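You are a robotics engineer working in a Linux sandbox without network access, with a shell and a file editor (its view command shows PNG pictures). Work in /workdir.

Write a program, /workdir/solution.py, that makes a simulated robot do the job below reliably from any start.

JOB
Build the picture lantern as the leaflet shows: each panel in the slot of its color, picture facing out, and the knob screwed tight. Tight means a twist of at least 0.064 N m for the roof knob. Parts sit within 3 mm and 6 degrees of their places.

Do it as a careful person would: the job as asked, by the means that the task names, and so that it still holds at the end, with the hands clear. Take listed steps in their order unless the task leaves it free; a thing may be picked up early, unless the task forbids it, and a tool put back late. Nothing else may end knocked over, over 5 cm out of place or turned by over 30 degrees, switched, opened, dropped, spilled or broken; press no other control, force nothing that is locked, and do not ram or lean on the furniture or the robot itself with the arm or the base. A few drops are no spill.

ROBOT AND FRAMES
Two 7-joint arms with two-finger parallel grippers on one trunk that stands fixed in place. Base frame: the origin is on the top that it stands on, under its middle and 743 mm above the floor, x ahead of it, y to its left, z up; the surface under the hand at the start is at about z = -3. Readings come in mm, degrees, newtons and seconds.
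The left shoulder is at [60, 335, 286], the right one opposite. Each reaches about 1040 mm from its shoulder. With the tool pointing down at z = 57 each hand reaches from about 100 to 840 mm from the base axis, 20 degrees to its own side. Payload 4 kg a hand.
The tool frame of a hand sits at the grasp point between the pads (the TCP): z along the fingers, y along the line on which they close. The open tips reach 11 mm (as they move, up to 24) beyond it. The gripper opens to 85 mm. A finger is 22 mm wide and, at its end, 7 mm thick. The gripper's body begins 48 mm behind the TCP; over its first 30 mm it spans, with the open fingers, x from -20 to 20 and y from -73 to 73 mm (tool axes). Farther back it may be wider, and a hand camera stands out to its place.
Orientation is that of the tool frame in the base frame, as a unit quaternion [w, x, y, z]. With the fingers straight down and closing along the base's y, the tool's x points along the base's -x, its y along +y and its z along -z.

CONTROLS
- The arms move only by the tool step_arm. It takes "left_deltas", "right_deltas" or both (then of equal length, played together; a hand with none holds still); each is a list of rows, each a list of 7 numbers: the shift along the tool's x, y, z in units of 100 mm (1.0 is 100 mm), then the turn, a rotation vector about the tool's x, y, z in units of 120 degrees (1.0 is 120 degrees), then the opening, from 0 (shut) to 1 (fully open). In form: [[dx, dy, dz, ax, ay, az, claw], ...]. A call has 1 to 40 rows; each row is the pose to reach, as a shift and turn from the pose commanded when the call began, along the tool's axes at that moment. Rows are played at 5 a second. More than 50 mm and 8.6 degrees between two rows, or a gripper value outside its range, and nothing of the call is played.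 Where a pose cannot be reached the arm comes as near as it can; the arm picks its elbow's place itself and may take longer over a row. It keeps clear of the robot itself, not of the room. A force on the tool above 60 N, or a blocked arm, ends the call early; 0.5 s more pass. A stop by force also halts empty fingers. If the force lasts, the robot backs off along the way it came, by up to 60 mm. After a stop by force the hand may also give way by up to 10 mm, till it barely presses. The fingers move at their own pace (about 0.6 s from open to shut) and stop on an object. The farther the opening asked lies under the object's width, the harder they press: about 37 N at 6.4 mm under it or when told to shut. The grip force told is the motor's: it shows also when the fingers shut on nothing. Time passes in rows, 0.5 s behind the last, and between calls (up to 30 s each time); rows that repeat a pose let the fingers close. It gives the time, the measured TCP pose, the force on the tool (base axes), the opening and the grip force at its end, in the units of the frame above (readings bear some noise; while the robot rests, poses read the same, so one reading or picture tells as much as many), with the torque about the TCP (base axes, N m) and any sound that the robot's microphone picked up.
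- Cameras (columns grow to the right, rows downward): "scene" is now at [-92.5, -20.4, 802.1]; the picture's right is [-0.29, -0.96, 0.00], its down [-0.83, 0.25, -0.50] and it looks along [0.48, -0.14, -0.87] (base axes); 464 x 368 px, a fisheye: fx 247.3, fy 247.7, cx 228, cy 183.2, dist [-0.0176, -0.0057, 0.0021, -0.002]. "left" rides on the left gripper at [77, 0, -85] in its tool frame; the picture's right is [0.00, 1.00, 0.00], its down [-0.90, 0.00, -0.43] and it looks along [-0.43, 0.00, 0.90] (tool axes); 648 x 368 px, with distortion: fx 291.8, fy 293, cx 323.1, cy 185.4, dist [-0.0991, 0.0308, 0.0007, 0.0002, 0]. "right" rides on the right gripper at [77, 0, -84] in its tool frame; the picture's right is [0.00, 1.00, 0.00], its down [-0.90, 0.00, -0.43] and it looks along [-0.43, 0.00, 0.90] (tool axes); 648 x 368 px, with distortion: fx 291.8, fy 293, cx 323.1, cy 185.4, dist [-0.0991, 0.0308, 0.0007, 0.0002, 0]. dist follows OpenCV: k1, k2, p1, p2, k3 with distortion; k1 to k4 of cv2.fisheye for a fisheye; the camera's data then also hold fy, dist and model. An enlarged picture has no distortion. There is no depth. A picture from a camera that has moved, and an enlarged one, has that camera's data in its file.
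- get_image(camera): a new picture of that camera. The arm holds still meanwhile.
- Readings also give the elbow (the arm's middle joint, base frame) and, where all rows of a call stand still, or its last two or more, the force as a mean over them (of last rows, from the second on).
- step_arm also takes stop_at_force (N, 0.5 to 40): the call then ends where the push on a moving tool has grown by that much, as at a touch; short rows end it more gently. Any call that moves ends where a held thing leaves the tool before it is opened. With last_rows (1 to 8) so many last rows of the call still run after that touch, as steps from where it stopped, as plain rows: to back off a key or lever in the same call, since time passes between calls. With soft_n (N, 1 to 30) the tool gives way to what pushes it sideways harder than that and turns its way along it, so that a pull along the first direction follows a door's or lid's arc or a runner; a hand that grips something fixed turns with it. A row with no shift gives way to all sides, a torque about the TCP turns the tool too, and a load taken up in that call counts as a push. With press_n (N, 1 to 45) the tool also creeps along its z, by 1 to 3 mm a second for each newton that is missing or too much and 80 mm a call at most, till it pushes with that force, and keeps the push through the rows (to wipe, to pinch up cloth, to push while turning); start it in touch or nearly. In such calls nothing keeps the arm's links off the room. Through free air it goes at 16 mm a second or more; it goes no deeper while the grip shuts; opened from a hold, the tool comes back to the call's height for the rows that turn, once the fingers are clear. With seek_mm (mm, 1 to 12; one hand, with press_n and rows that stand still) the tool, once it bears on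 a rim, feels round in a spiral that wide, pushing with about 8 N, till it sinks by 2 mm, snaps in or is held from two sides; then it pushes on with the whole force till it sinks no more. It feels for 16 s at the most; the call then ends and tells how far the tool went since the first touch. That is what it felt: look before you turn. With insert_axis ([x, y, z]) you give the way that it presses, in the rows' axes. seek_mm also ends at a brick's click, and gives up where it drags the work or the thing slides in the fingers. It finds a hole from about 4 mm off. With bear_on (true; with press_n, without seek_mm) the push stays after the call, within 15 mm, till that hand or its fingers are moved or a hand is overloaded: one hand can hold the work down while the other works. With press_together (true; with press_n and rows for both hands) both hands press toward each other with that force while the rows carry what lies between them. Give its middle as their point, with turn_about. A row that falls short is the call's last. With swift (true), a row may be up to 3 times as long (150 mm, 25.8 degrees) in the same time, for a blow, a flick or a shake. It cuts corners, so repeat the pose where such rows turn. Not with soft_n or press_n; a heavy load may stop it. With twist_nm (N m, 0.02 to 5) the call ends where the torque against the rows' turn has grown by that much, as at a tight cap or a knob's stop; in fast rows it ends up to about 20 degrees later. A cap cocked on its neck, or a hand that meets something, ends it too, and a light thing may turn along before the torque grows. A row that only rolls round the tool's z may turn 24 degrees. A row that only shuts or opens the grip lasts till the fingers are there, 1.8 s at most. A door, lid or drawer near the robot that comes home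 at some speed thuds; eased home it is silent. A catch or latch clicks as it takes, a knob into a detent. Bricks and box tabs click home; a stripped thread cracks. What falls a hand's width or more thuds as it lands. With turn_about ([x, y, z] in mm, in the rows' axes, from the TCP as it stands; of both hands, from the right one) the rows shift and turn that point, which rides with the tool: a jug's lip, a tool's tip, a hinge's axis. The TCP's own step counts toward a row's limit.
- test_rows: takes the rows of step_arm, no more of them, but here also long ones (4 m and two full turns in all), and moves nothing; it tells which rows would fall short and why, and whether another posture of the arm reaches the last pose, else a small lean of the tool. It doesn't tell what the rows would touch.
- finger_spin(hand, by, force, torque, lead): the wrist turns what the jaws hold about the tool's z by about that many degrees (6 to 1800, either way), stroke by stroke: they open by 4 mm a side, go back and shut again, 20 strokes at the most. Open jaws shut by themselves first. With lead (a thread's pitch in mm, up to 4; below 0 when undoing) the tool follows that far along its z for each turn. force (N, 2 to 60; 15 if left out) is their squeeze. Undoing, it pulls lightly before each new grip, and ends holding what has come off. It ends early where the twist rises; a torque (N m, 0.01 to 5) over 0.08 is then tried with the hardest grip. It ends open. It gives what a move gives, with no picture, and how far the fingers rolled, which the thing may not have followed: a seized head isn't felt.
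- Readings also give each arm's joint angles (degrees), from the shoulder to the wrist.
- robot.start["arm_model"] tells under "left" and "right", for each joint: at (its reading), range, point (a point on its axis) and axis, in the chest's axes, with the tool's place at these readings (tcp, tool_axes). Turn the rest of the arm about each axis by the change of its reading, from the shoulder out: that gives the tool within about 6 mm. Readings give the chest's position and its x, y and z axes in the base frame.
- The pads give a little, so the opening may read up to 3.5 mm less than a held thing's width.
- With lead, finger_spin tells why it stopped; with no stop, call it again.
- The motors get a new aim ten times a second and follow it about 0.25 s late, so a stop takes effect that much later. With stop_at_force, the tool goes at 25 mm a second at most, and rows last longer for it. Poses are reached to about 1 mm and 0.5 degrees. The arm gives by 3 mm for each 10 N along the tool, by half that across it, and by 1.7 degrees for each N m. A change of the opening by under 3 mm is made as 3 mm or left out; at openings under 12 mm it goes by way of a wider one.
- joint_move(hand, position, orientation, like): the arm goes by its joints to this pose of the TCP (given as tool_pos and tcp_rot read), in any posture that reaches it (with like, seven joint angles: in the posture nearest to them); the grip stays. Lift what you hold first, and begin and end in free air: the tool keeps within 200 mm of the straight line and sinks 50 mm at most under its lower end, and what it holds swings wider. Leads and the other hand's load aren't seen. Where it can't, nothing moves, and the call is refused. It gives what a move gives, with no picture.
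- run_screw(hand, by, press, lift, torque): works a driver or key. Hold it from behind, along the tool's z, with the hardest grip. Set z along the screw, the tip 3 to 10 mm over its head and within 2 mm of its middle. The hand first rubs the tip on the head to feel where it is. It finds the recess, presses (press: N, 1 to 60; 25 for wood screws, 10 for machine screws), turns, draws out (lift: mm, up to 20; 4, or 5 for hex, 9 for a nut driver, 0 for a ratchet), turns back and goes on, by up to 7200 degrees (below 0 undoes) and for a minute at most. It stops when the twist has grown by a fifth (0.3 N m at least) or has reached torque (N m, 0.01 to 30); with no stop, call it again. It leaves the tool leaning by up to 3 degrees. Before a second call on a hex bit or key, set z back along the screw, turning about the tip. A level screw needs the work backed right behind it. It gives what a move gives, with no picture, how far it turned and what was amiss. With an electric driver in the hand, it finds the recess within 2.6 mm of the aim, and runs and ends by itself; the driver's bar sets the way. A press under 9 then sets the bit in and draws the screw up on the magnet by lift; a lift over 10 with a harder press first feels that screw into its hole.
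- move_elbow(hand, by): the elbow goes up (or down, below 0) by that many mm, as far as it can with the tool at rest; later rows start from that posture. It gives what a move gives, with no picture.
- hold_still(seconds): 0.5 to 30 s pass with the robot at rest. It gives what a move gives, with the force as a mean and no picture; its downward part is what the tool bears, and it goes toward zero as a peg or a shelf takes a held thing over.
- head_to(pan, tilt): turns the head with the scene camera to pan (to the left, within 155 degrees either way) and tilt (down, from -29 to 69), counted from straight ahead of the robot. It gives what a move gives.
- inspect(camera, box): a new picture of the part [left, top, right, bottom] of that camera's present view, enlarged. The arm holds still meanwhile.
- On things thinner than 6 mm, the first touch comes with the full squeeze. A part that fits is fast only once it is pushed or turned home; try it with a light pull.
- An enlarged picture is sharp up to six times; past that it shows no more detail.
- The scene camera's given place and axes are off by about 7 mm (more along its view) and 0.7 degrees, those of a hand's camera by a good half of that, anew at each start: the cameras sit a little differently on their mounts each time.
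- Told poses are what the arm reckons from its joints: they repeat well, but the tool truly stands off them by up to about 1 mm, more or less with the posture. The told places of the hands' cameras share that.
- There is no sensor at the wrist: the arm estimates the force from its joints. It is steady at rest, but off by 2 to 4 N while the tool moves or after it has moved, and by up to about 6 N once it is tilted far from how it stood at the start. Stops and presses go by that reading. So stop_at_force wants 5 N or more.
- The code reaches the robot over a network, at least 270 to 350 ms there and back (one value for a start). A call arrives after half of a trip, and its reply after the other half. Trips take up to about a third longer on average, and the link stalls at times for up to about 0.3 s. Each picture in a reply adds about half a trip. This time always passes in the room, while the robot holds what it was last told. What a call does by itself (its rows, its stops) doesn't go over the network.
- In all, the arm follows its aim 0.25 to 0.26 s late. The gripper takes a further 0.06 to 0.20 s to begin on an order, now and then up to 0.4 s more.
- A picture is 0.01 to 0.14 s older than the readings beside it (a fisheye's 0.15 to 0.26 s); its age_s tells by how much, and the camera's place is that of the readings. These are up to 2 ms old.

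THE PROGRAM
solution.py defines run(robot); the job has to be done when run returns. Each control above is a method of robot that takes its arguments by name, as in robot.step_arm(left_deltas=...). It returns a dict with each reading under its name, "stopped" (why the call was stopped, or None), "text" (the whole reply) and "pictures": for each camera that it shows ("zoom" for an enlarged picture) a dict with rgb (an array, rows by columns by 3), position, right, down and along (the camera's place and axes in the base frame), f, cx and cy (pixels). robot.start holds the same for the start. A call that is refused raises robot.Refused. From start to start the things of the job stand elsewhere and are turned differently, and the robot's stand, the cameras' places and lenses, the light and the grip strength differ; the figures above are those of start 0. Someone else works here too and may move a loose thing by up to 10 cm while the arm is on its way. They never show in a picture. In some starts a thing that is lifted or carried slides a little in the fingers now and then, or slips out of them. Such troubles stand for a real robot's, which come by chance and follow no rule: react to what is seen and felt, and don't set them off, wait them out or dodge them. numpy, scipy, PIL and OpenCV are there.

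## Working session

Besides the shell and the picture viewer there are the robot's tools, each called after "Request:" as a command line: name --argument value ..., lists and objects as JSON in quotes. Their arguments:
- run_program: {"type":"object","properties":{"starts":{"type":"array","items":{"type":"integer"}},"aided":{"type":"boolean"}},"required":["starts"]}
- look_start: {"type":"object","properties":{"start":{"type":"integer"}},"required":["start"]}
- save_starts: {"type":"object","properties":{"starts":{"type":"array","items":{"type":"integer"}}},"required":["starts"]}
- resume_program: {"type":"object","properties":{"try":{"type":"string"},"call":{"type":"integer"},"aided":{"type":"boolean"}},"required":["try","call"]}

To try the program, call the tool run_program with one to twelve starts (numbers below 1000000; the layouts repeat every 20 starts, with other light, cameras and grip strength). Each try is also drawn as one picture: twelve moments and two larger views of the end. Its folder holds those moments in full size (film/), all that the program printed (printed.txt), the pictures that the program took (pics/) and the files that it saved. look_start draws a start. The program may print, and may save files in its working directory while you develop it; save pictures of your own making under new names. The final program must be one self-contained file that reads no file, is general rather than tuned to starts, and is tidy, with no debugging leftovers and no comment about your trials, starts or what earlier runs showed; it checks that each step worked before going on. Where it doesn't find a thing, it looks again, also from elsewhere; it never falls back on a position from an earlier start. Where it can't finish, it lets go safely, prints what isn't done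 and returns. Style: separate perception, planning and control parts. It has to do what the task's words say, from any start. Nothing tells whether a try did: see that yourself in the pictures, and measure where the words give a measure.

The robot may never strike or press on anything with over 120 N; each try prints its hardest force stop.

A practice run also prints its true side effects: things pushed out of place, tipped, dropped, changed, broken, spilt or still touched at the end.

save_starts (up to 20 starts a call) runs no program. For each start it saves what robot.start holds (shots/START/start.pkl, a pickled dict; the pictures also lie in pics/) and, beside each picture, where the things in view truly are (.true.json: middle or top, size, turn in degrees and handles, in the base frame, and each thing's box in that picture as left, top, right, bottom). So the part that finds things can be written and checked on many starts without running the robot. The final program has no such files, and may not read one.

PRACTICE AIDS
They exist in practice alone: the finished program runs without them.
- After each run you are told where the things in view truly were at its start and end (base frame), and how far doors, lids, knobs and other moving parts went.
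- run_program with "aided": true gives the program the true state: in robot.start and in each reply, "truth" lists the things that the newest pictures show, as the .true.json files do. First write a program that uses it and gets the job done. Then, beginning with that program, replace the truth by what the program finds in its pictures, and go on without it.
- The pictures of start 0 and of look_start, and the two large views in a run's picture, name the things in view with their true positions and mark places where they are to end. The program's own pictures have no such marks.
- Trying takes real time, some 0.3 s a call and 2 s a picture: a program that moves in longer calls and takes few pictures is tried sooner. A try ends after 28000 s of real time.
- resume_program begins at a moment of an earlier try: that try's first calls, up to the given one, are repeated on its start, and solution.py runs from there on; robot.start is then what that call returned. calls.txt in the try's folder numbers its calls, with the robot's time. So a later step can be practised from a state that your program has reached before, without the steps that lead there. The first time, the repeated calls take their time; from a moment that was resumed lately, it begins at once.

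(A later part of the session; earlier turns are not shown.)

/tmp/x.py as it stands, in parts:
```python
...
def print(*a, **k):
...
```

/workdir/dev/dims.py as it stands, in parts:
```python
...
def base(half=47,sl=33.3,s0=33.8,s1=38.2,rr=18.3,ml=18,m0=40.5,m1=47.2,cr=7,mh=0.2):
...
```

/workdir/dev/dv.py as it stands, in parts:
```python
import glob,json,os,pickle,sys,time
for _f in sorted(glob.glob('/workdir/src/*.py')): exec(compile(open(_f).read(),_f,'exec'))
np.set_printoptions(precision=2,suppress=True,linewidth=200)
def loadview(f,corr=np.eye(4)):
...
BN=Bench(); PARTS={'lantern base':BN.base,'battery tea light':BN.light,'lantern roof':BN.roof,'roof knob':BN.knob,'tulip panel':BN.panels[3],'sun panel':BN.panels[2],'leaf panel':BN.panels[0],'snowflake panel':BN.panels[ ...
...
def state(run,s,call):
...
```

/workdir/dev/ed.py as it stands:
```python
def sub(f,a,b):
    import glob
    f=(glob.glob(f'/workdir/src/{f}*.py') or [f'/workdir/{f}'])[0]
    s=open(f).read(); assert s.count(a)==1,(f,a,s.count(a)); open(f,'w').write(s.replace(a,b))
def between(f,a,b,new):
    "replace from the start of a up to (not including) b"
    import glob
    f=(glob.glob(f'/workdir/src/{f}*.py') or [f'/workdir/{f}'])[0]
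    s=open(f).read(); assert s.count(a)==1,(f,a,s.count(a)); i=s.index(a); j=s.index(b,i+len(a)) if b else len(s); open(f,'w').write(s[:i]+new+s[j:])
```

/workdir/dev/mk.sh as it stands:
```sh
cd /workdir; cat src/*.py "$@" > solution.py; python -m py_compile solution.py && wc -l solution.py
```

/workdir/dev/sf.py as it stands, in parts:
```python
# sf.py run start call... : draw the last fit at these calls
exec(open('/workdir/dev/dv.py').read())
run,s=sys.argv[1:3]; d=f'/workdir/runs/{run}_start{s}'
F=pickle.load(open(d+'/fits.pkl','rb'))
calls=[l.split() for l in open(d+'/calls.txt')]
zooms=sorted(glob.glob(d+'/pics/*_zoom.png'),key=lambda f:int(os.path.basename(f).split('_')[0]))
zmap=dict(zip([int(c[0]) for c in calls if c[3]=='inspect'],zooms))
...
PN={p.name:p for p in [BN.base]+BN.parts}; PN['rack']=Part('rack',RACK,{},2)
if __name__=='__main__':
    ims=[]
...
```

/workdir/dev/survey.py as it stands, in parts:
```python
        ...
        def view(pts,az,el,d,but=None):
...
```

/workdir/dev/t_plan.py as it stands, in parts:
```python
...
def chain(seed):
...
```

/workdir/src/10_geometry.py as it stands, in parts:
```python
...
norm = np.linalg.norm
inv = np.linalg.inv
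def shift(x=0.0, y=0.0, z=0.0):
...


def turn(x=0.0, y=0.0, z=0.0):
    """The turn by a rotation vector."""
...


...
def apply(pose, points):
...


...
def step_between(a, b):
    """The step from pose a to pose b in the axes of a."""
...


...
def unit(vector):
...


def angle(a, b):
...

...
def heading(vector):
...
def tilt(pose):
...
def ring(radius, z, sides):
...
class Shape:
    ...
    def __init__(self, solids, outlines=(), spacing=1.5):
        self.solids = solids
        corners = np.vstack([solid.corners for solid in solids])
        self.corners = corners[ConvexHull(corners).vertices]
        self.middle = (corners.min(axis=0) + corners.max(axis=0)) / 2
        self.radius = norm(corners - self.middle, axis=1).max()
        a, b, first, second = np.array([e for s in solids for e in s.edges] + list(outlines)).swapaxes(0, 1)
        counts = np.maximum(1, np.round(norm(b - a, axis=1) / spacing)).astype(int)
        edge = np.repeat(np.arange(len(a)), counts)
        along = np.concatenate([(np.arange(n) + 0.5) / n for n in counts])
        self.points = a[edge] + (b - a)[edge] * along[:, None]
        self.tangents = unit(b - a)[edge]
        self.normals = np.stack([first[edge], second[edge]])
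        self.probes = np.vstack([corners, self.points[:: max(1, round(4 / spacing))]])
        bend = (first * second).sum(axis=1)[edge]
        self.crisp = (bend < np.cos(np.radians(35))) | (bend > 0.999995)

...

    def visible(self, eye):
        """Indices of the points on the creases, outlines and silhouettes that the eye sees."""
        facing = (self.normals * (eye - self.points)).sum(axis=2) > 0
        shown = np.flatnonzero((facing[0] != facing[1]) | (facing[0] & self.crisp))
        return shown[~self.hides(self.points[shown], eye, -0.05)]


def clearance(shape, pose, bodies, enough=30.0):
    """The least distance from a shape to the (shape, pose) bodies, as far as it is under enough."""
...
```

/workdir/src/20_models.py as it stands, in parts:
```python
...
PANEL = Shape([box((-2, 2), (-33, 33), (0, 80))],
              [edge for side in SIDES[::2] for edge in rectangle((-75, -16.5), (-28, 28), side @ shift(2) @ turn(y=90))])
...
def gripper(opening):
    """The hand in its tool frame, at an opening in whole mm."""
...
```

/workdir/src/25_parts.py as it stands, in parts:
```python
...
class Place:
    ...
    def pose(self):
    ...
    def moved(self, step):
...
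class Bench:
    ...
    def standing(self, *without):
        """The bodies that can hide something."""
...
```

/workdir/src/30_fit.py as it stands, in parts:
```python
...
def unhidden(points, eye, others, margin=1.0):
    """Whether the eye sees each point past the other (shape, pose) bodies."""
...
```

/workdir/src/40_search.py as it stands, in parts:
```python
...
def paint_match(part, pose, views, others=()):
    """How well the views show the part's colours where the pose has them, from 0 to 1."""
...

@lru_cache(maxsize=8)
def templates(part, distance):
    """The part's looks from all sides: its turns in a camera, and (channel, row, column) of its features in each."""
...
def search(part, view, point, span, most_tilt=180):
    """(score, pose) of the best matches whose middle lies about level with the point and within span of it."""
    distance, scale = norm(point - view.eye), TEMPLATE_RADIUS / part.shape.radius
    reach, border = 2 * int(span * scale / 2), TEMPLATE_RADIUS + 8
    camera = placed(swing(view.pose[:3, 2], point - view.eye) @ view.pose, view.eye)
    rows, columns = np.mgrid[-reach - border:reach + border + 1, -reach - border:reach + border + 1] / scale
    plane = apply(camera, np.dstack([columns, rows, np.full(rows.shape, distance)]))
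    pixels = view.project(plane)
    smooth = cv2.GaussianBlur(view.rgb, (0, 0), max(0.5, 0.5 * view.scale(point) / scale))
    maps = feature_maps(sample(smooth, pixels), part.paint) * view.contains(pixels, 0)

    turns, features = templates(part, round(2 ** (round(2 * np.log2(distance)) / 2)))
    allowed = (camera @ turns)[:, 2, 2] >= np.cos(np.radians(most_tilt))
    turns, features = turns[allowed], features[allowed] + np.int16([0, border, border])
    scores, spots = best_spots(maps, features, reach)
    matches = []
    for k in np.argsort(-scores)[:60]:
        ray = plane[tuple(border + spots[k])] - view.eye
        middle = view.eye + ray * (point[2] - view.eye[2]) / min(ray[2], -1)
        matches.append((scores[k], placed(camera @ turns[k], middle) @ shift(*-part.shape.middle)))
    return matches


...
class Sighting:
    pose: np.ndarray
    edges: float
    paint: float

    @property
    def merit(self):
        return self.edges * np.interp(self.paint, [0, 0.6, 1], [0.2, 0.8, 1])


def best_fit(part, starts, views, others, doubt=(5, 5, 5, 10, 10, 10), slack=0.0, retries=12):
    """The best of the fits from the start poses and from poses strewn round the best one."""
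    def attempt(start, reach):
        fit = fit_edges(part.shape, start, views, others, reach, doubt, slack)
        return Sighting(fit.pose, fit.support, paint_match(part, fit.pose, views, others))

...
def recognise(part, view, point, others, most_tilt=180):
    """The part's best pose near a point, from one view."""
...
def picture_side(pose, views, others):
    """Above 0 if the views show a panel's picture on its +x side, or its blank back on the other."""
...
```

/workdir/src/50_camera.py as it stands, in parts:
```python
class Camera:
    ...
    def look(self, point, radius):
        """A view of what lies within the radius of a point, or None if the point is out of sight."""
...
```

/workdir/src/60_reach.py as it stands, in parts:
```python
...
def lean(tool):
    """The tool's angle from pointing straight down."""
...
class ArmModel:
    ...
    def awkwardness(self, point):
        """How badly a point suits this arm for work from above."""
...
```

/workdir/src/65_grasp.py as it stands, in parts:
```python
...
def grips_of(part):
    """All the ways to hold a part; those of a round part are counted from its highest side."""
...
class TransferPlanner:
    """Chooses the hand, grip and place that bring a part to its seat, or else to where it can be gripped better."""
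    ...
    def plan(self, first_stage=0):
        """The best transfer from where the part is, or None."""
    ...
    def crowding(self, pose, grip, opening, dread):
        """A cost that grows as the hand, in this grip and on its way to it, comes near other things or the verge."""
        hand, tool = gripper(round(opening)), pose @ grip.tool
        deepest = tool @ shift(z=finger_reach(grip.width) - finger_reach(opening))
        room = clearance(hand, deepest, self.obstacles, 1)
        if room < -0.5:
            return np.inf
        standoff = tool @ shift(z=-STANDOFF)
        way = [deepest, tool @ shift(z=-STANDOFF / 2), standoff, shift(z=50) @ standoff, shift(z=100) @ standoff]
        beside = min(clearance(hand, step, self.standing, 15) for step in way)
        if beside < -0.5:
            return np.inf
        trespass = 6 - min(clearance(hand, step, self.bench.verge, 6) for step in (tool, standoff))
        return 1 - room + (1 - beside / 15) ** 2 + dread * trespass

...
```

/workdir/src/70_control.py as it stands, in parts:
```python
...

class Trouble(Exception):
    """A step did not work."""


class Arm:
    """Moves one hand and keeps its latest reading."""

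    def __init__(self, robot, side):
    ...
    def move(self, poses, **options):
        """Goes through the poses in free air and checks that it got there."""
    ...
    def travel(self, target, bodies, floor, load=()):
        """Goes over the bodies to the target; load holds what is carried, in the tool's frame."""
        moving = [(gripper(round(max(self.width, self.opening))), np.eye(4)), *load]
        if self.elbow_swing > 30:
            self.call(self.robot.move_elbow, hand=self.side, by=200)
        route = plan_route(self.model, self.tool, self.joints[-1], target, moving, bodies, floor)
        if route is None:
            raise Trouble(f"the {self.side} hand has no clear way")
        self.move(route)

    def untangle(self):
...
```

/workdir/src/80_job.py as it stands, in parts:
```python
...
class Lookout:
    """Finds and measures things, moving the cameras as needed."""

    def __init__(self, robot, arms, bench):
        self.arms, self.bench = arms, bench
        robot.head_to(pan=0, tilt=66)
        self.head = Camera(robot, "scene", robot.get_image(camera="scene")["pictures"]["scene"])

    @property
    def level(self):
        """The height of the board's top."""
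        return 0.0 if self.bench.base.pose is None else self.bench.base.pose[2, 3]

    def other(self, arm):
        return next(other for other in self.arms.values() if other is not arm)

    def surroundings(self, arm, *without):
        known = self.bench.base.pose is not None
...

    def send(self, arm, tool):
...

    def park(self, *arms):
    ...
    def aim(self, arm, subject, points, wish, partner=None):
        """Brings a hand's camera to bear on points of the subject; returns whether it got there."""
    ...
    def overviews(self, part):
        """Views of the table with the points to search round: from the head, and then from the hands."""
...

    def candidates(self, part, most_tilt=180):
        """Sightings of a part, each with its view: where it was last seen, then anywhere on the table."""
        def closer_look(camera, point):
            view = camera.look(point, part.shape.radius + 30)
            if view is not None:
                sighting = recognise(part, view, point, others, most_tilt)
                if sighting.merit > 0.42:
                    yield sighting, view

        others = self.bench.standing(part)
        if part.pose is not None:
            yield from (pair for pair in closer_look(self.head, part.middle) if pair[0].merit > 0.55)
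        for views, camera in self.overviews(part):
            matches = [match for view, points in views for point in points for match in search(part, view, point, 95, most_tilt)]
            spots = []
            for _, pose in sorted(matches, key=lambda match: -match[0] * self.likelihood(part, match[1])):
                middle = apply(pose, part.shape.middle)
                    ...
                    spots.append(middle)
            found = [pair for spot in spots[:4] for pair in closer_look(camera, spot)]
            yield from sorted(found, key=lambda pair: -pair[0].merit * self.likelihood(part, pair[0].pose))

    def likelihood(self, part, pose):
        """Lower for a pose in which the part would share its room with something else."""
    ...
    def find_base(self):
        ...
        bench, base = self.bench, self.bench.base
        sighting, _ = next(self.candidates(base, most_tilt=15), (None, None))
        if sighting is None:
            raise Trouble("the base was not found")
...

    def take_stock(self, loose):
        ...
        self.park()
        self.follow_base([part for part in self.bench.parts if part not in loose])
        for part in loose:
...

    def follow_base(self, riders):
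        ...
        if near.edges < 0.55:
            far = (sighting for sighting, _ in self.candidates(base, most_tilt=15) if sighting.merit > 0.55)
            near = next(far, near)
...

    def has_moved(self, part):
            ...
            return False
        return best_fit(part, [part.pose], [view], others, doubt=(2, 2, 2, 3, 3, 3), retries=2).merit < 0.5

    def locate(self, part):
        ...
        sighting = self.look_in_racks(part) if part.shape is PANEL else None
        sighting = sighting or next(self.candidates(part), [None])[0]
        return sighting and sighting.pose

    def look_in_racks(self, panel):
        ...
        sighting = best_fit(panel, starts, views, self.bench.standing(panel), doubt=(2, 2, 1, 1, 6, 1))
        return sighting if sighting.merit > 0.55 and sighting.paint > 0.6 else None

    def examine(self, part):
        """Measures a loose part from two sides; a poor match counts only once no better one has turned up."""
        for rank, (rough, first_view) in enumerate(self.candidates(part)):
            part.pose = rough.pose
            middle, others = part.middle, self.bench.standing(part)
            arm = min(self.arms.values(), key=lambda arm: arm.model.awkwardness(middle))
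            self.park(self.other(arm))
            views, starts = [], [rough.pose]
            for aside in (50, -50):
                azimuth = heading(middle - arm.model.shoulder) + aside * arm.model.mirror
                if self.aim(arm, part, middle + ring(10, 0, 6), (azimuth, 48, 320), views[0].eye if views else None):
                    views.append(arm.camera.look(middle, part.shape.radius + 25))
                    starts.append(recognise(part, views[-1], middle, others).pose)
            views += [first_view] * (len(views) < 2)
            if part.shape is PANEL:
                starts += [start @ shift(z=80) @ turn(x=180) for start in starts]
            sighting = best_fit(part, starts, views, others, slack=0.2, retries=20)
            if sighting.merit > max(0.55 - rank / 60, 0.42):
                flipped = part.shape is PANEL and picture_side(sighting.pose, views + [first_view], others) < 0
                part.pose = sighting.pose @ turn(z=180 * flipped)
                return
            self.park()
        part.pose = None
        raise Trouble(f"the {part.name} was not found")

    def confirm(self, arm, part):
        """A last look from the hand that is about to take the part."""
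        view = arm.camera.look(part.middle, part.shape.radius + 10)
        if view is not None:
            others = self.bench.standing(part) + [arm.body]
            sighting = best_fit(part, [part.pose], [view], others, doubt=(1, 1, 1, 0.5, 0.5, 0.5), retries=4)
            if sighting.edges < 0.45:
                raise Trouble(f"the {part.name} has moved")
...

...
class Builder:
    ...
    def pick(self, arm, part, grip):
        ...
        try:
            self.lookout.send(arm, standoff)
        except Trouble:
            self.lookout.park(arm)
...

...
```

View /workdir/dev/v.png

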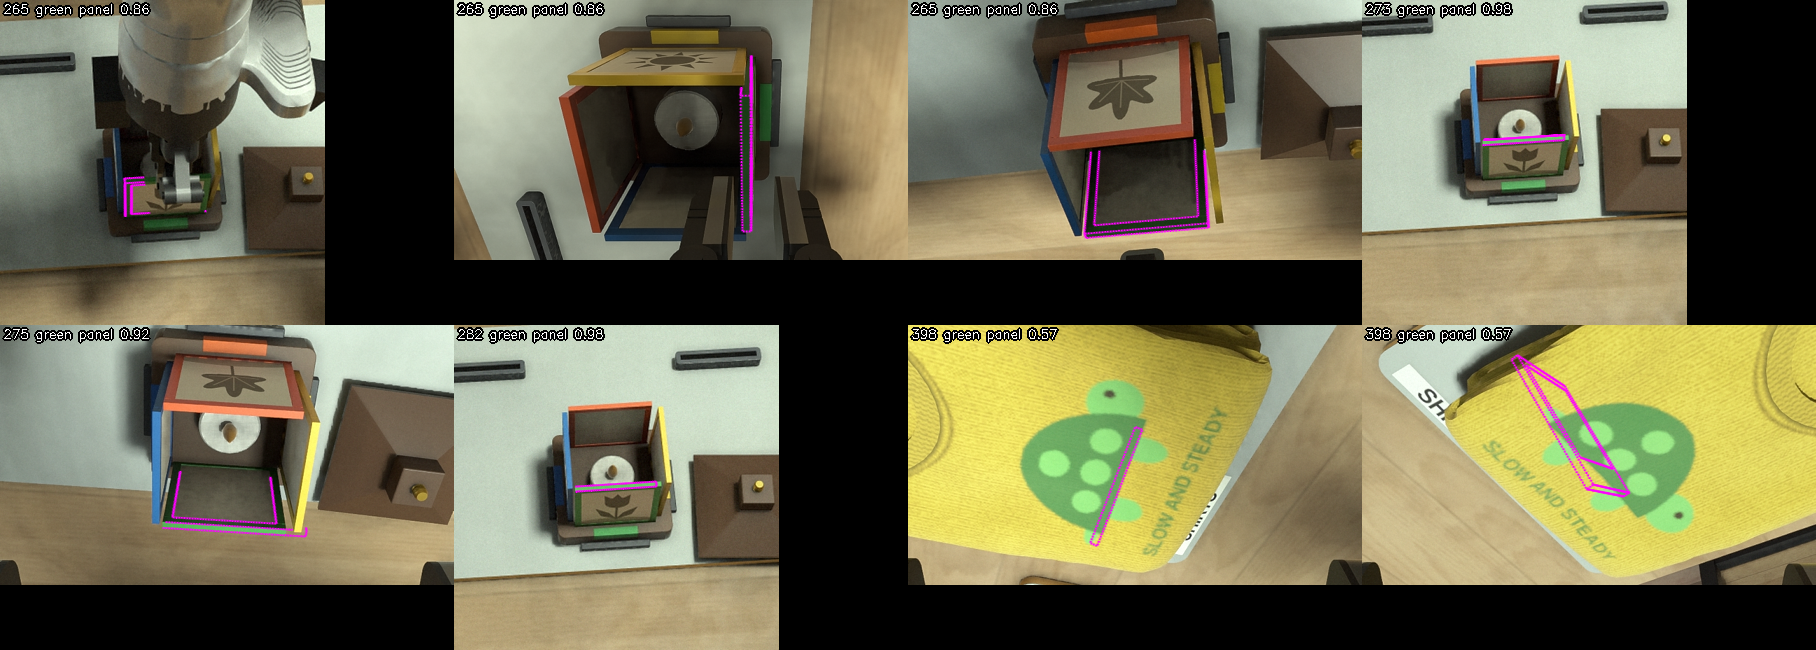

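```bash
cd /workdir; cp -r src dev/src_026; cat > dev/t_rec.py <<'E'
import sys,glob,os,pickle,json,time
SRC=sys.argv[1]
code=open('/workdir/dev/dv.py').read().replace('/workdir/src/',SRC+'/'); exec(code)
cv2.setNumThreads(1)
PN={p.name:p for p in [BN.base]+BN.parts}
def load(d):
    F=pickle.load(open(d+'/fits.pkl','rb'))
    calls=[l.split() for l in open(d+'/calls.txt')]
    zooms=sorted(glob.glob(d+'/pics/*_zoom.png'),key=lambda f:int(os.path.basename(f).split('_')[0]))
    return F,dict(zip([int(c[0]) for c in calls if c[3]=='inspect'],zooms))
def views_of(f,zmap):
    vs=[]
    for c,p in f['views']:
        v=loadview(zmap[c]); v.pose=p; vs.append(v)
    return vs
def err(part,a,b):
    k=0 if part.shape is PANEL else 2
    an=angle(a[:3,k],b[:3,k])
    return norm(apply(a,part.shape.middle)-apply(b,part.shape.middle)), min(an,180-an) if k==0 else an
if __name__=='__main__' and len(sys.argv)>2:
    rng=np.random.default_rng(1); res={}
    for d in sorted(glob.glob('/workdir/runs/02[56]*')):
        F,zmap=load(d)
        # seated panels in the head's view before the roof goes on
        roof=next(f['call'] for f in F if f['by']=='examine' and f['part']=='roof')
        f=[f for f in F if f['by']=='follow_base' and f['call']<roof][-1]
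        b=BN; b.base.pose=f['pose']
        for p in b.parts: p.pose=p.seat.pose if p in [b.light,*b.panels] else None
        v=views_of(f,zmap)[0]
        for p in b.panels:
            true=p.pose; mid=p.middle; oth=b.standing(p); p.pose=None
            s=recognise(p,v,mid+rng.normal(size=3)*6,oth); p.pose=true
            e=err(p,s.pose,true); res.setdefault('seated '+p.name,[]).append((e[0]<25 and e[1]<15,s.merit))
        for f in F:
            if f['by']=='examine' and f['edges']>0.7 and f['paint']>0.55 and 'panel' in f['part'] and (tilt(f['pose'])>10 or f['part'][0]=='g'):
                p=PN[f['part']]; p.pose=None; oth=[(eval(n),q) for n,q in f['others']]
                for v in views_of(f,zmap):
                    s=recognise(p,v,apply(f['pose'],p.shape.middle)+rng.normal(size=3)*6,oth)
                    e=err(p,s.pose,f['pose']); res.setdefault('hand',[]).append((e[0]<15 and e[1]<10,s.merit))
    for k,v in res.items():
        v=np.array(v); print(SRC[-7:],k,int(v[:,0].sum()),'/',len(v),'merit right',np.sort(v[v[:,0]>0,1])[:3],'wrong',np.sort(v[v[:,0]==0,1])[-3:])
E
cd dev; cat > e3.py <<'E'
from ed import *
sub('10','''        self.corners = corners[ConvexHull(corners).vertices]
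''','''        hull = ConvexHull(corners)
        self.corners = corners[hull.vertices]
        self.facets = np.cross(*np.diff(corners[hull.simplices.T], axis=0)) / 2
''')
sub('10','''    def visible(self, eye):''','''    def breadth(self, directions):
        """The area that it shows in a direction, in squared radii."""
        return abs(unit(directions) @ self.facets.T).sum(axis=-1) / (2 * self.radius**2)

    def visible(self, eye):''')
sub('40','''@lru_cache(maxsize=8)
def templates''','''def credit(breadth):
    """How much a match counts: a part seen edge-on, or mostly hidden, matches any stripe."""
    return np.interp(breadth, [0.1, 0.6], [0.65, 1])


def exposure(shape, pose, view, others):
    """The breadth that the view shows of the shape."""
    seen = unhidden(apply(pose, shape.probes[::4]), view.eye, others)
    return seen.mean() * shape.breadth(apply(inv(pose), view.eye) - shape.middle)


@lru_cache(maxsize=8)
def templates''')
sub('40','''    matches = []
    for k in np.argsort''','''    scores *= credit(part.shape.breadth(turns[:, 2, :3]))
    matches = []
    for k in np.argsort''')
sub('40','''    paint: float

''','''    paint: float
    exposure: float

''')
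sub('40','[0.2, 0.8, 1])','[0.2, 0.8, 1]) * credit(self.exposure)')
sub('40','''        return Sighting(fit.pose, fit.support, paint_match(part, fit.pose, views, others))''','''        return Sighting(fit.pose, fit.support, paint_match(part, fit.pose, views, others),
                        max(exposure(part.shape, fit.pose, view, others) for view in views))''')
E
python3 e3.py; cd ..; export OMP_NUM_THREADS=1; time (python3 dev/t_rec.py /workdir/dev/src_026 x > /tmp/a.txt & python3 dev/t_rec.py /workdir/src x > /tmp/b.txt; wait); cat /tmp/a.txt /tmp/b.txt
```

```text
src_026 seated orange panel 13 / 20 merit right [0.85 0.86 0.86] wrong [0.9 0.9 0.9]
src_026 seated blue panel 19 / 20 merit right [0.67 0.71 0.74] wrong [0.77]
src_026 seated yellow panel 18 / 20 merit right [0.64 0.69 0.77] wrong [0.83 0.83]
src_026 seated green panel 0 / 20 merit right [] wrong [0.98 0.98 0.99]
src_026 hand 58 / 64 merit right [0.57 0.67 0.68] wrong [0.74 0.8  0.84]
dir/src seated orange panel 20 / 20 merit right [0.68 0.76 0.76] wrong []
dir/src seated blue panel 9 / 20 merit right [0.33 0.49 0.49] wrong [0.7  0.72 0.72]
dir/src seated yellow panel 16 / 20 merit right [0.42 0.48 0.5 ] wrong [0.48 0.5  0.58]
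dir/src seated green panel 18 / 20 merit right [0.72 0.75 0.78] wrong [0.63 0.74]
dir/src hand 62 / 64 merit right [0.56 0.58 0.58] wrong [0.74 0.81]
real	1m8.630s
user	2m12.348s
sys	0m0.323s
```

```bash
cd /workdir; cat > dev/t_seat.py <<'E'
import sys; half=int(sys.argv[1]); sys.argv=['x','/workdir/src']
exec(open('/workdir/dev/t_rec.py').read())
out=[]
for d in sorted(glob.glob('/workdir/runs/02[356]*'))[half::2]:
    F,zmap=load(d)
    for g,f in zip(F,F[1:]):
        if f['by']=='measure' and 'panel' in f['part'] and len(f['starts']) in (2,4) and g['part']=='base':
            p=PN[f['part']]; oth=[(eval(n),q) for n,q in f['others']]; vs=views_of(f,zmap); seat=f['starts'][1]
            st=[f['starts'][0]]+[seat@turn(y=l) for l in (0,-3,3)]
            def show(s): return np.r_[step_between(seat,s.pose),s.edges,s.paint]
            a=best_fit(p,st,vs,oth,**f['kw'])
            b=best_fit(p,st[1:],vs,oth,doubt=(0.5,0.5,0.5,1,3,1),retries=4)
            pm=paint_match; globals()['paint_match']=lambda *a:1.0
            c=best_fit(p,st,vs,oth,**f['kw'])
            hi=best_fit(p,[shift(z=-5)@s for s in st[1:]],vs,oth,doubt=(0.5,0.5,0.5,1,3,1),retries=4)
            globals()['paint_match']=pm
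            out.append((d[-11:]+f' {f["call"]} '+p.name,show(a),show(b),show(c),show(hi)))
pickle.dump(out,open(f'/tmp/seat{half}.pkl','wb'))
E
export OMP_NUM_THREADS=1; time (python3 dev/t_seat.py 0 & python3 dev/t_seat.py 1; wait); python3 - <<'E'
import pickle,numpy as np
np.set_printoptions(precision=2,suppress=True,linewidth=200)
o=sum([pickle.load(open(f'/tmp/seat{k}.pkl','rb')) for k in (0,1)],[])
for k,n in ((1,'free'),(2,'tight'),(3,'nopaint'),(4,'tight from 5 low')):
    a=np.array([x[k] for x in o]); bs=np.linalg.norm(a[:,:2],axis=1)
    print(n,len(a),'beside',np.sort(bs)[-5:],'z',np.sort(a[:,2])[[0,len(a)//2,-3,-2,-1]],'edges',np.sort(a[:,6])[[0,1,2,len(a)//2]])
print(np.sort([x[1][6]-x[2][6] for x in o])[-8:])
E
```

```text
free 124 beside [0.78 0.8  0.81 2.54 4.04] z [-0.17  0.16  0.53  0.81  0.82] edges [0.78 0.78 0.78 0.89]
tight 124 beside [0.84 0.87 0.99 1.04 1.23] z [-0.12  0.15  0.45  0.53  0.75] edges [0.77 0.78 0.78 0.89]
nopaint 124 beside [0.77 0.78 0.8  0.88 4.04] z [-0.16  0.17  0.53  0.81  0.82] edges [0.78 0.79 0.79 0.89]
tight from 5 low 124 beside [1.05 1.07 1.16 1.38 1.97] z [-5.68 -4.68 -4.07 -3.73 -3.67] edges [0.69 0.69 0.7  0.77]
[0.01 0.01 0.01 0.01 0.01 0.01 0.03 0.05]
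real	2m59.586s
user	5m46.874s
sys	0m0.271s
```

```bash
cd /workdir/dev; cat > e4.py <<'E'
from ed import *
sub('40','[0.1, 0.6], [0.65, 1]','[0.1, 0.6], [0.68, 1]')
sub('40','''    @property
    def merit(self):
        return self.edges * np.interp(self.paint, [0, 0.6, 1], [0.2, 0.8, 1]) * credit(self.exposure)
''','''    @property
    def match(self):
        return self.edges * np.interp(self.paint, [0, 0.6, 1], [0.2, 0.8, 1])

    @property
    def merit(self):
        return self.match * credit(self.exposure)
''')
between('80','''    def candidates(self, part, most_tilt=180):''','''        for views, camera in self.overviews(part):''','''    def candidates(self, part, most_tilt=180):
        """Sightings of a part anywhere on the table, the likeliest of each overview first."""
        def closer_look(camera, point):
            if view := camera.look(point, part.shape.radius + 30):
                sighting = recognise(part, view, point, self.bench.standing(part), most_tilt)
                if sighting.match > 0.42:
                    yield sighting

''')
sub('80','''            found = [pair for spot in spots[:4] for pair in closer_look(camera, spot)]
            yield from sorted(found, key=lambda pair: -pair[0].merit * self.likelihood(part, pair[0].pose))
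''','''            found = [sighting for spot in spots[:5] for sighting in closer_look(camera, spot)]
            yield from sorted(found, key=lambda sighting: -sighting.merit * self.likelihood(part, sighting.pose))
''')
sub('80','''            spots = []
''','''            spots = [part.middle] if part.pose is not None and camera is self.head else []
''')
sub('80','''        sighting, _ = next(self.candidates(base, most_tilt=15), (None, None))
''','''        sighting = next(self.candidates(base, most_tilt=15), None)
''')
sub('80','''far = (sighting for sighting, _ in self.candidates(base, most_tilt=15) if sighting.merit > 0.55)''','''far = (sighting for sighting in self.candidates(base, most_tilt=15) if sighting.match > 0.55)''')
sub('80','retries=2).merit < 0.5','retries=2).match < 0.5')
sub('80','next(self.candidates(part), [None])[0]','next(self.candidates(part), None)')
sub('80','return sighting if sighting.merit > 0.55 and','return sighting if sighting.match > 0.55 and')
between('80','''    def examine(self, part):''','''    def confirm(''','''    def examine(self, part):
        """Measures a loose part where it was last seen, or else where it turns up; a poor match counts only late."""
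        known = [] if part.pose is None else [part.pose]
        for rank, part.pose in enumerate(itertools.chain(known, (sighting.pose for sighting in self.candidates(part)))):
            if self.look_from_two_sides(part) > max(0.55 - rank / 60, 0.45):
                return
            self.park()
        part.pose = None
        raise Trouble(f"the {part.name} was not found")

    def look_from_two_sides(self, part):
        """Refines a part's rough pose; returns the merit of the result."""
        middle, others = part.middle, self.bench.standing(part)
        overhead = [view for view in [self.head.look(middle, part.shape.radius + 30)] if view]
        arm = min(self.arms.values(), key=lambda arm: arm.model.awkwardness(middle))
        self.park(self.other(arm))
        views, starts = [], [part.pose]
        for aside in (50, -50):
            azimuth = heading(middle - arm.model.shoulder) + aside * arm.model.mirror
            if self.aim(arm, part, middle + ring(10, 0, 6), (azimuth, 48, 320), views[0].eye if views else None):
                views.append(arm.camera.look(middle, part.shape.radius + 25))
                starts.append(recognise(part, views[-1], middle, others).pose)
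        if len(views + overhead) < 2:
            return 0.0
        if part.shape is PANEL:
            starts += [start @ shift(z=80) @ turn(x=180) for start in starts]
        sighting = best_fit(part, starts, (views + overhead)[:2], others, slack=0.2, retries=20)
        flipped = part.shape is PANEL and picture_side(sighting.pose, views + overhead, others) < 0
        part.pose = sighting.pose @ turn(z=180 * flipped)
        return sighting.merit

''')
E
python3 e4.py; cd ..; sed -n '/def overviews/,/def find_base/p' src/80_job.py
```

```text
    def overviews(self, part):
        """Views of the table with the points to search round: from the head, and then from the hands."""
        grid = np.array(list(itertools.product((50, 220, 390), (85, 255, 425), [self.level + 15])))
        yield [(self.head.look(np.array([230, 230 * side, self.level]), 270), grid * [1, side, 1]) for side in (1, -1)], self.head
        for x, y in itertools.product((250, 80, 400, -60), (-170, 170, -440, 440)):
            arm, centre = self.arms["left" if y > 0 else "right"], np.array([x, y, self.level + 15])
            self.park(self.other(arm))
            if self.aim(arm, part, centre + ring(80, 0, 8), (heading(centre - arm.model.shoulder), 65, 420)):
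                yield [(arm.camera.look(centre, 190), centre + ring(115, 0, 4))], arm.camera

    def candidates(self, part, most_tilt=180):
        """Sightings of a part anywhere on the table, the likeliest of each overview first."""
        def closer_look(camera, point):
            if view := camera.look(point, part.shape.radius + 30):
                sighting = recognise(part, view, point, self.bench.standing(part), most_tilt)
                if sighting.match > 0.42:
                    yield sighting

        for views, camera in self.overviews(part):
            matches = [match for view, points in views for point in points for match in search(part, view, point, 95, most_tilt)]
            spots = [part.middle] if part.pose is not None and camera is self.head else []
            for _, pose in sorted(matches, key=lambda match: -match[0] * self.likelihood(part, match[1])):
                middle = apply(pose, part.shape.middle)
                if all(norm(middle - spot) > part.shape.radius + 10 for spot in spots):
                    spots.append(middle)
            found = [sighting for spot in spots[:5] for sighting in closer_look(camera, spot)]
            yield from sorted(found, key=lambda sighting: -sighting.merit * self.likelihood(part, sighting.pose))

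    def likelihood(self, part, pose):
        """Lower for a pose in which the part would share its room with something else."""
        def depth(bodies):
            return max(-shape.distance(apply(inv(place) @ pose, [part.shape.middle]))[0] for shape, place in bodies)

        if part is self.bench.base:
            return 1.0
        return 0.75 if depth(self.bench.standing(part)) > 0 or depth(self.bench.verge) > 30 else 1.0

    def find_base(self):
```

```bash
cd /workdir/dev; cat > e5.py <<'E'
from ed import *
sub('80','''"""Sightings of a part anywhere on the table, the likeliest of each overview first."""''','''"""Sightings of a part: near where it was last seen, then anywhere on the table."""''')
sub('80','''        for views, camera in self.overviews(part):
''','''        if part.pose is not None:
            yield from (sighting for sighting in closer_look(self.head, part.middle) if sighting.merit > 0.6)
        for views, camera in self.overviews(part):
''')
sub('80','spots = [part.middle] if part.pose is not None and camera is self.head else []','spots = []')
sub('80','spots[:5]','spots[:4]')
sub('80','''        for rank, part.pose in enumerate(itertools.chain(known, (sighting.pose for sighting in self.candidates(part)))):
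            if self.look_from_two_sides(part) > max(0.55 - rank / 60, 0.45):
                return
            self.park()
''','''        for rank, pose in enumerate(itertools.chain(known, (sighting.pose for sighting in self.candidates(part)))):
            part.pose = pose
            self.park()
            if self.look_from_two_sides(part) > max(0.55 - rank / 60, 0.45):
                return
            self.park()
''')
sub('80','''        self.park(self.other(arm))
        views, starts = [], [part.pose]''','''        views, starts = [], [part.pose]''')
# verge
sub('65','return 1 - room + (1 - beside / 15) ** 2 + dread * trespass','return 1 - room + (1 - beside / 15) ** 2 + dread * trespass + (trespass / 10) ** 2')
sub('70','''class Trouble(Exception):
    """A step did not work."""
''','''class Trouble(Exception):
    """A step did not work."""


class NoWay(Trouble):
    """No clear route was found, and nothing has moved."""
''')
sub('70','''            raise Trouble(f"the {self.side} hand has no clear way")
        self.move(route)
''','''            raise NoWay(f"the {self.side} hand has no clear way")
        if clearance(moving[0][0], target, bodies) > 0:
            self.move(route)
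        else:
            self.move(route[:-1])
            self.move(route[-1:], pace=5, stop_at_force=8)
''')
sub('80','''            self.lookout.send(arm, standoff)
        except Trouble:''','''            self.lookout.send(arm, standoff)
        except NoWay:''')
E
python3 e5.py; cd ..; cat dev/t_plan.py; python3 - <<'E'
exec(open('/workdir/dev/dv.py').read())
F=pickle.load(open('/workdir/runs/026_start21/fits.pkl','rb'))
for st,c in ((193,198),(264,270)):
    b,m,_=state('026',21,st); p=b.panels[1]; p.pose=[f for f in F if f['call']==c][-1]['pose']
    print(p.pose, inv(b.board)@p.pose@[0,0,40,1])
    t=time.time(); T=TransferPlanner(p,b,m,grips_of(p)); r=T.plan()
    tool=p.pose@r.grip.tool
    print(r.side,r.cost,r.grip.width,r.grip.opening,lean(r.grip.tool),lean(tool),r.place.holder.name,time.time()-t, clearance(gripper(74),tool,b.verge), r.grip.tool)
E
```

```text
from drops import *
import drops
C=pickle.load(open('/workdir/dev/drops.pkl','rb'))
def chain(seed):
    b,M=layout(seed%20); P,k=C[seed]
    for p,q in zip(b.parts,P): p.pose=q
    part=b.parts[k]; out=[]; t=time.time()
    loc=inv(b.board)@part.pose; desc=f"{seed} {part.name} at {apply(loc,part.shape.middle).round()} world {part.middle[:2].round()} up {loc[2,:3].round(2)}"
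    for step in range(5):
        plan=TransferPlanner(part,b,M,grips_of(part)).plan()
        if plan is None: out.append('NOPLAN'); break
        m=M[plan.side]; g=plan.grip; bodies=b.obstacles(part)+b.verge
        if plan_route(m,m.parked,25,part.pose@g.tool@shift(z=-STANDOFF),[(gripper(85),np.eye(4))],b.obstacles()+b.verge,180) is None: out.append('NOWAYTHERE'); break
        st=lifted(part.pose)@g.tool
        r=plan_route(m,st,m.posture(st)[-1],hovering(part,plan.place)@g.tool,[(gripper(round(g.width)),np.eye(4)),(part.shape,inv(g.tool))],bodies,0)
        if r is None: out.append('NOROUTE'); break
        out.append(f"{plan.side[0]}{g.width:.0f}>{'seat' if plan.place.final else plan.place.holder.name+str(round(plan.place.depth))}({len(r)},{lean(part.pose@g.tool):.0f},{lean(plan.place.pose@g.tool):.0f},v{min(clearance(gripper(round(g.opening)),q@g.tool,b.verge) for q in (part.pose,plan.place.pose)):.0f},c{plan.cost:.0f})")
        if plan.place.final: break
        part.pose=plan.place.pose if plan.place.depth else settle(part.shape,plan.place.pose,b.ground)
    else: out.append('NOEND')
    return desc,out,time.time()-t
if __name__=='__main__':
    from multiprocessing import Pool
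    ids=eval(sys.argv[1]); R=[]
    for d,o,t in Pool(2).imap(chain,ids):
        R.append((d,o,t)); pickle.dump(R,open('/workdir/dev/chains.pkl','wb'))
        if len(sys.argv)>2 or 'NO' in o[-1] or t>60: print(d,*o,f'{t:.0f}s',flush=True)
    print(len(R),'mean t',np.mean([r[2] for r in R]),np.bincount([len(r[1]) for r in R]))
[[  0.2    0.79   0.58 310.37]
 [ -0.03  -0.59   0.81  28.42]
 [  0.98  -0.18  -0.09  20.11]
 [  0.     0.     0.     1.  ]] [ 86.89 -13.03  11.31   1.  ]
left 14.43875587922395 66 74 59.999999999999986 36.72820907953155 rack 0.9081110954284668 21.587591205303738 [[ 0.5  -0.   -0.87 19.66]
 [-0.   -1.    0.   -0.  ]
 [-0.87  0.   -0.5  50.87]
 [ 0.    0.    0.    1.  ]]
[[  -0.01   -1.     -0.02  400.76]
 [  -0.13    0.03   -0.99 -177.34]
 [   0.99   -0.01   -0.13    9.04]
 [   0.      0.      0.      1.  ]] [ 171.96 -284.81   -1.06    1.  ]
right 35.24429334664583 66 74 105.00000000000001 7.735412415814096 base 23.783594369888306 -27.199644645620946 [[-0.26  0.   -0.97 18.78]
 [-0.   -1.    0.   -0.  ]
 [-0.97  0.    0.26 32.44]
 [ 0.    0.    0.    1.  ]]
```

```bash
cd /workdir; for f in runs/0[12]*/log.txt; do awk -v f=$f '/ plan /{w=$0} /opening (56|70) /{split(f,a,"/"); printf "%s %s %s %s | ", a[2], $1, $4, $5; n=split(w,b," w "); print substr(b[2],1,40)}' $f; done; export OMP_NUM_THREADS=1; cd dev; timeout 560 python3 t_plan.py "range(0,120)" | cut -c1-220
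```

```text
017_start2 [16 56 66.0 | 66 85 pitch 105 leans 14 15 to base [272
019_start2 [224 56 66.0 | 66 85 pitch 45 leans 47 45 to rack [ 413
019_start2 [253 56 66.0 | 66 85 pitch 60 leans 28 60 to rack [ 413
019_start7 [172 56 66.0 | 66 85 pitch 45 leans 25 45 to rack [277.
019_start7 [504 56 66.0 | 66 85 pitch 60 leans 44 60 to rack [ 310
019_start7 [520 56 66.0 | 66 85 pitch 60 leans 44 60 to rack [ 310
019_start7 [539 56 66.0 | 66 85 pitch 60 leans 44 60 to rack [ 310
019_start7 [558 56 66.0 | 66 85 pitch 60 leans 44 60 to rack [ 311
019_start7 [575 56 66.0 | 66 85 pitch 60 leans 44 60 to rack [ 310
019_start7 [592 56 66.0 | 66 85 pitch 60 leans 43 60 to rack [ 310
019_start7 [609 56 66.0 | 66 85 pitch 60 leans 43 60 to rack [ 310
019_start7 [626 56 66.0 | 66 85 pitch 60 leans 43 60 to rack [ 310
019_start7 [643 56 66.0 | 66 85 pitch 60 leans 43 60 to rack [ 310
019_start7 [659 56 66.0 | 66 85 pitch 60 leans 43 60 to rack [ 310
019_start7 [676 56 66.0 | 66 85 pitch 60 leans 43 60 to rack [ 310
019_start7 [694 56 66.0 | 66 85 pitch 60 leans 43 60 to rack [ 310
019_start7 [710 56 66.0 | 66 85 pitch 60 leans 43 60 to rack [ 310
019_start7 [729 56 66.0 | 66 85 pitch 60 leans 43 60 to rack [ 310
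023_start17 [183 56 66.0 | 66 74 pitch 45 leans 34 45 to rack [374.
023_start17 [208 56 66.0 | 66 85 pitch 45 leans 31 45 to rack [374.
023_start19 [450 70 80.0 | 80 85 pitch 90 leans 12 0 to base [262.5
023_start19 [472 56 66.0 | 66 85 pitch 45 leans 46 45 to rack [377.
023_start8 [238 56 66.0 | 66 74 pitch 60 leans 36 60 to rack [311.
026_start21 [202 56 56.9 | 66 74 pitch 60 leans 37 60 to rack [ 355
026_start21 [225 56 56.4 | 66 74 pitch 60 leans 37 60 to rack [ 354
026_start21 [244 56 66.0 | 66 74 pitch 45 leans 51 45 to rack [ 353
026_start21 [338 56 66.0 | 66 74 pitch 90 leans 7 0 to base [333.8 
026_start21 [365 56 66.0 | 66 85 pitch 45 leans 45 45 to rack [374.
026_start21 [387 56 66.0 | 66 85 pitch 45 leans 45 45 to rack [374.
32 roof at [-104.  -65.   15.] world [107. -84.] up [-0.58  0.04 -0.81] NOPLAN 23s
120 mean t 8.499612891674042 [ 0 28 49 43]
```

```bash
cd /workdir; sh dev/mk.sh dev/debug.py; python3 -m pyflakes solution.py 2>&1 | head
```

```text
1731 solution.py
python3.13: No module named pyflakes
```

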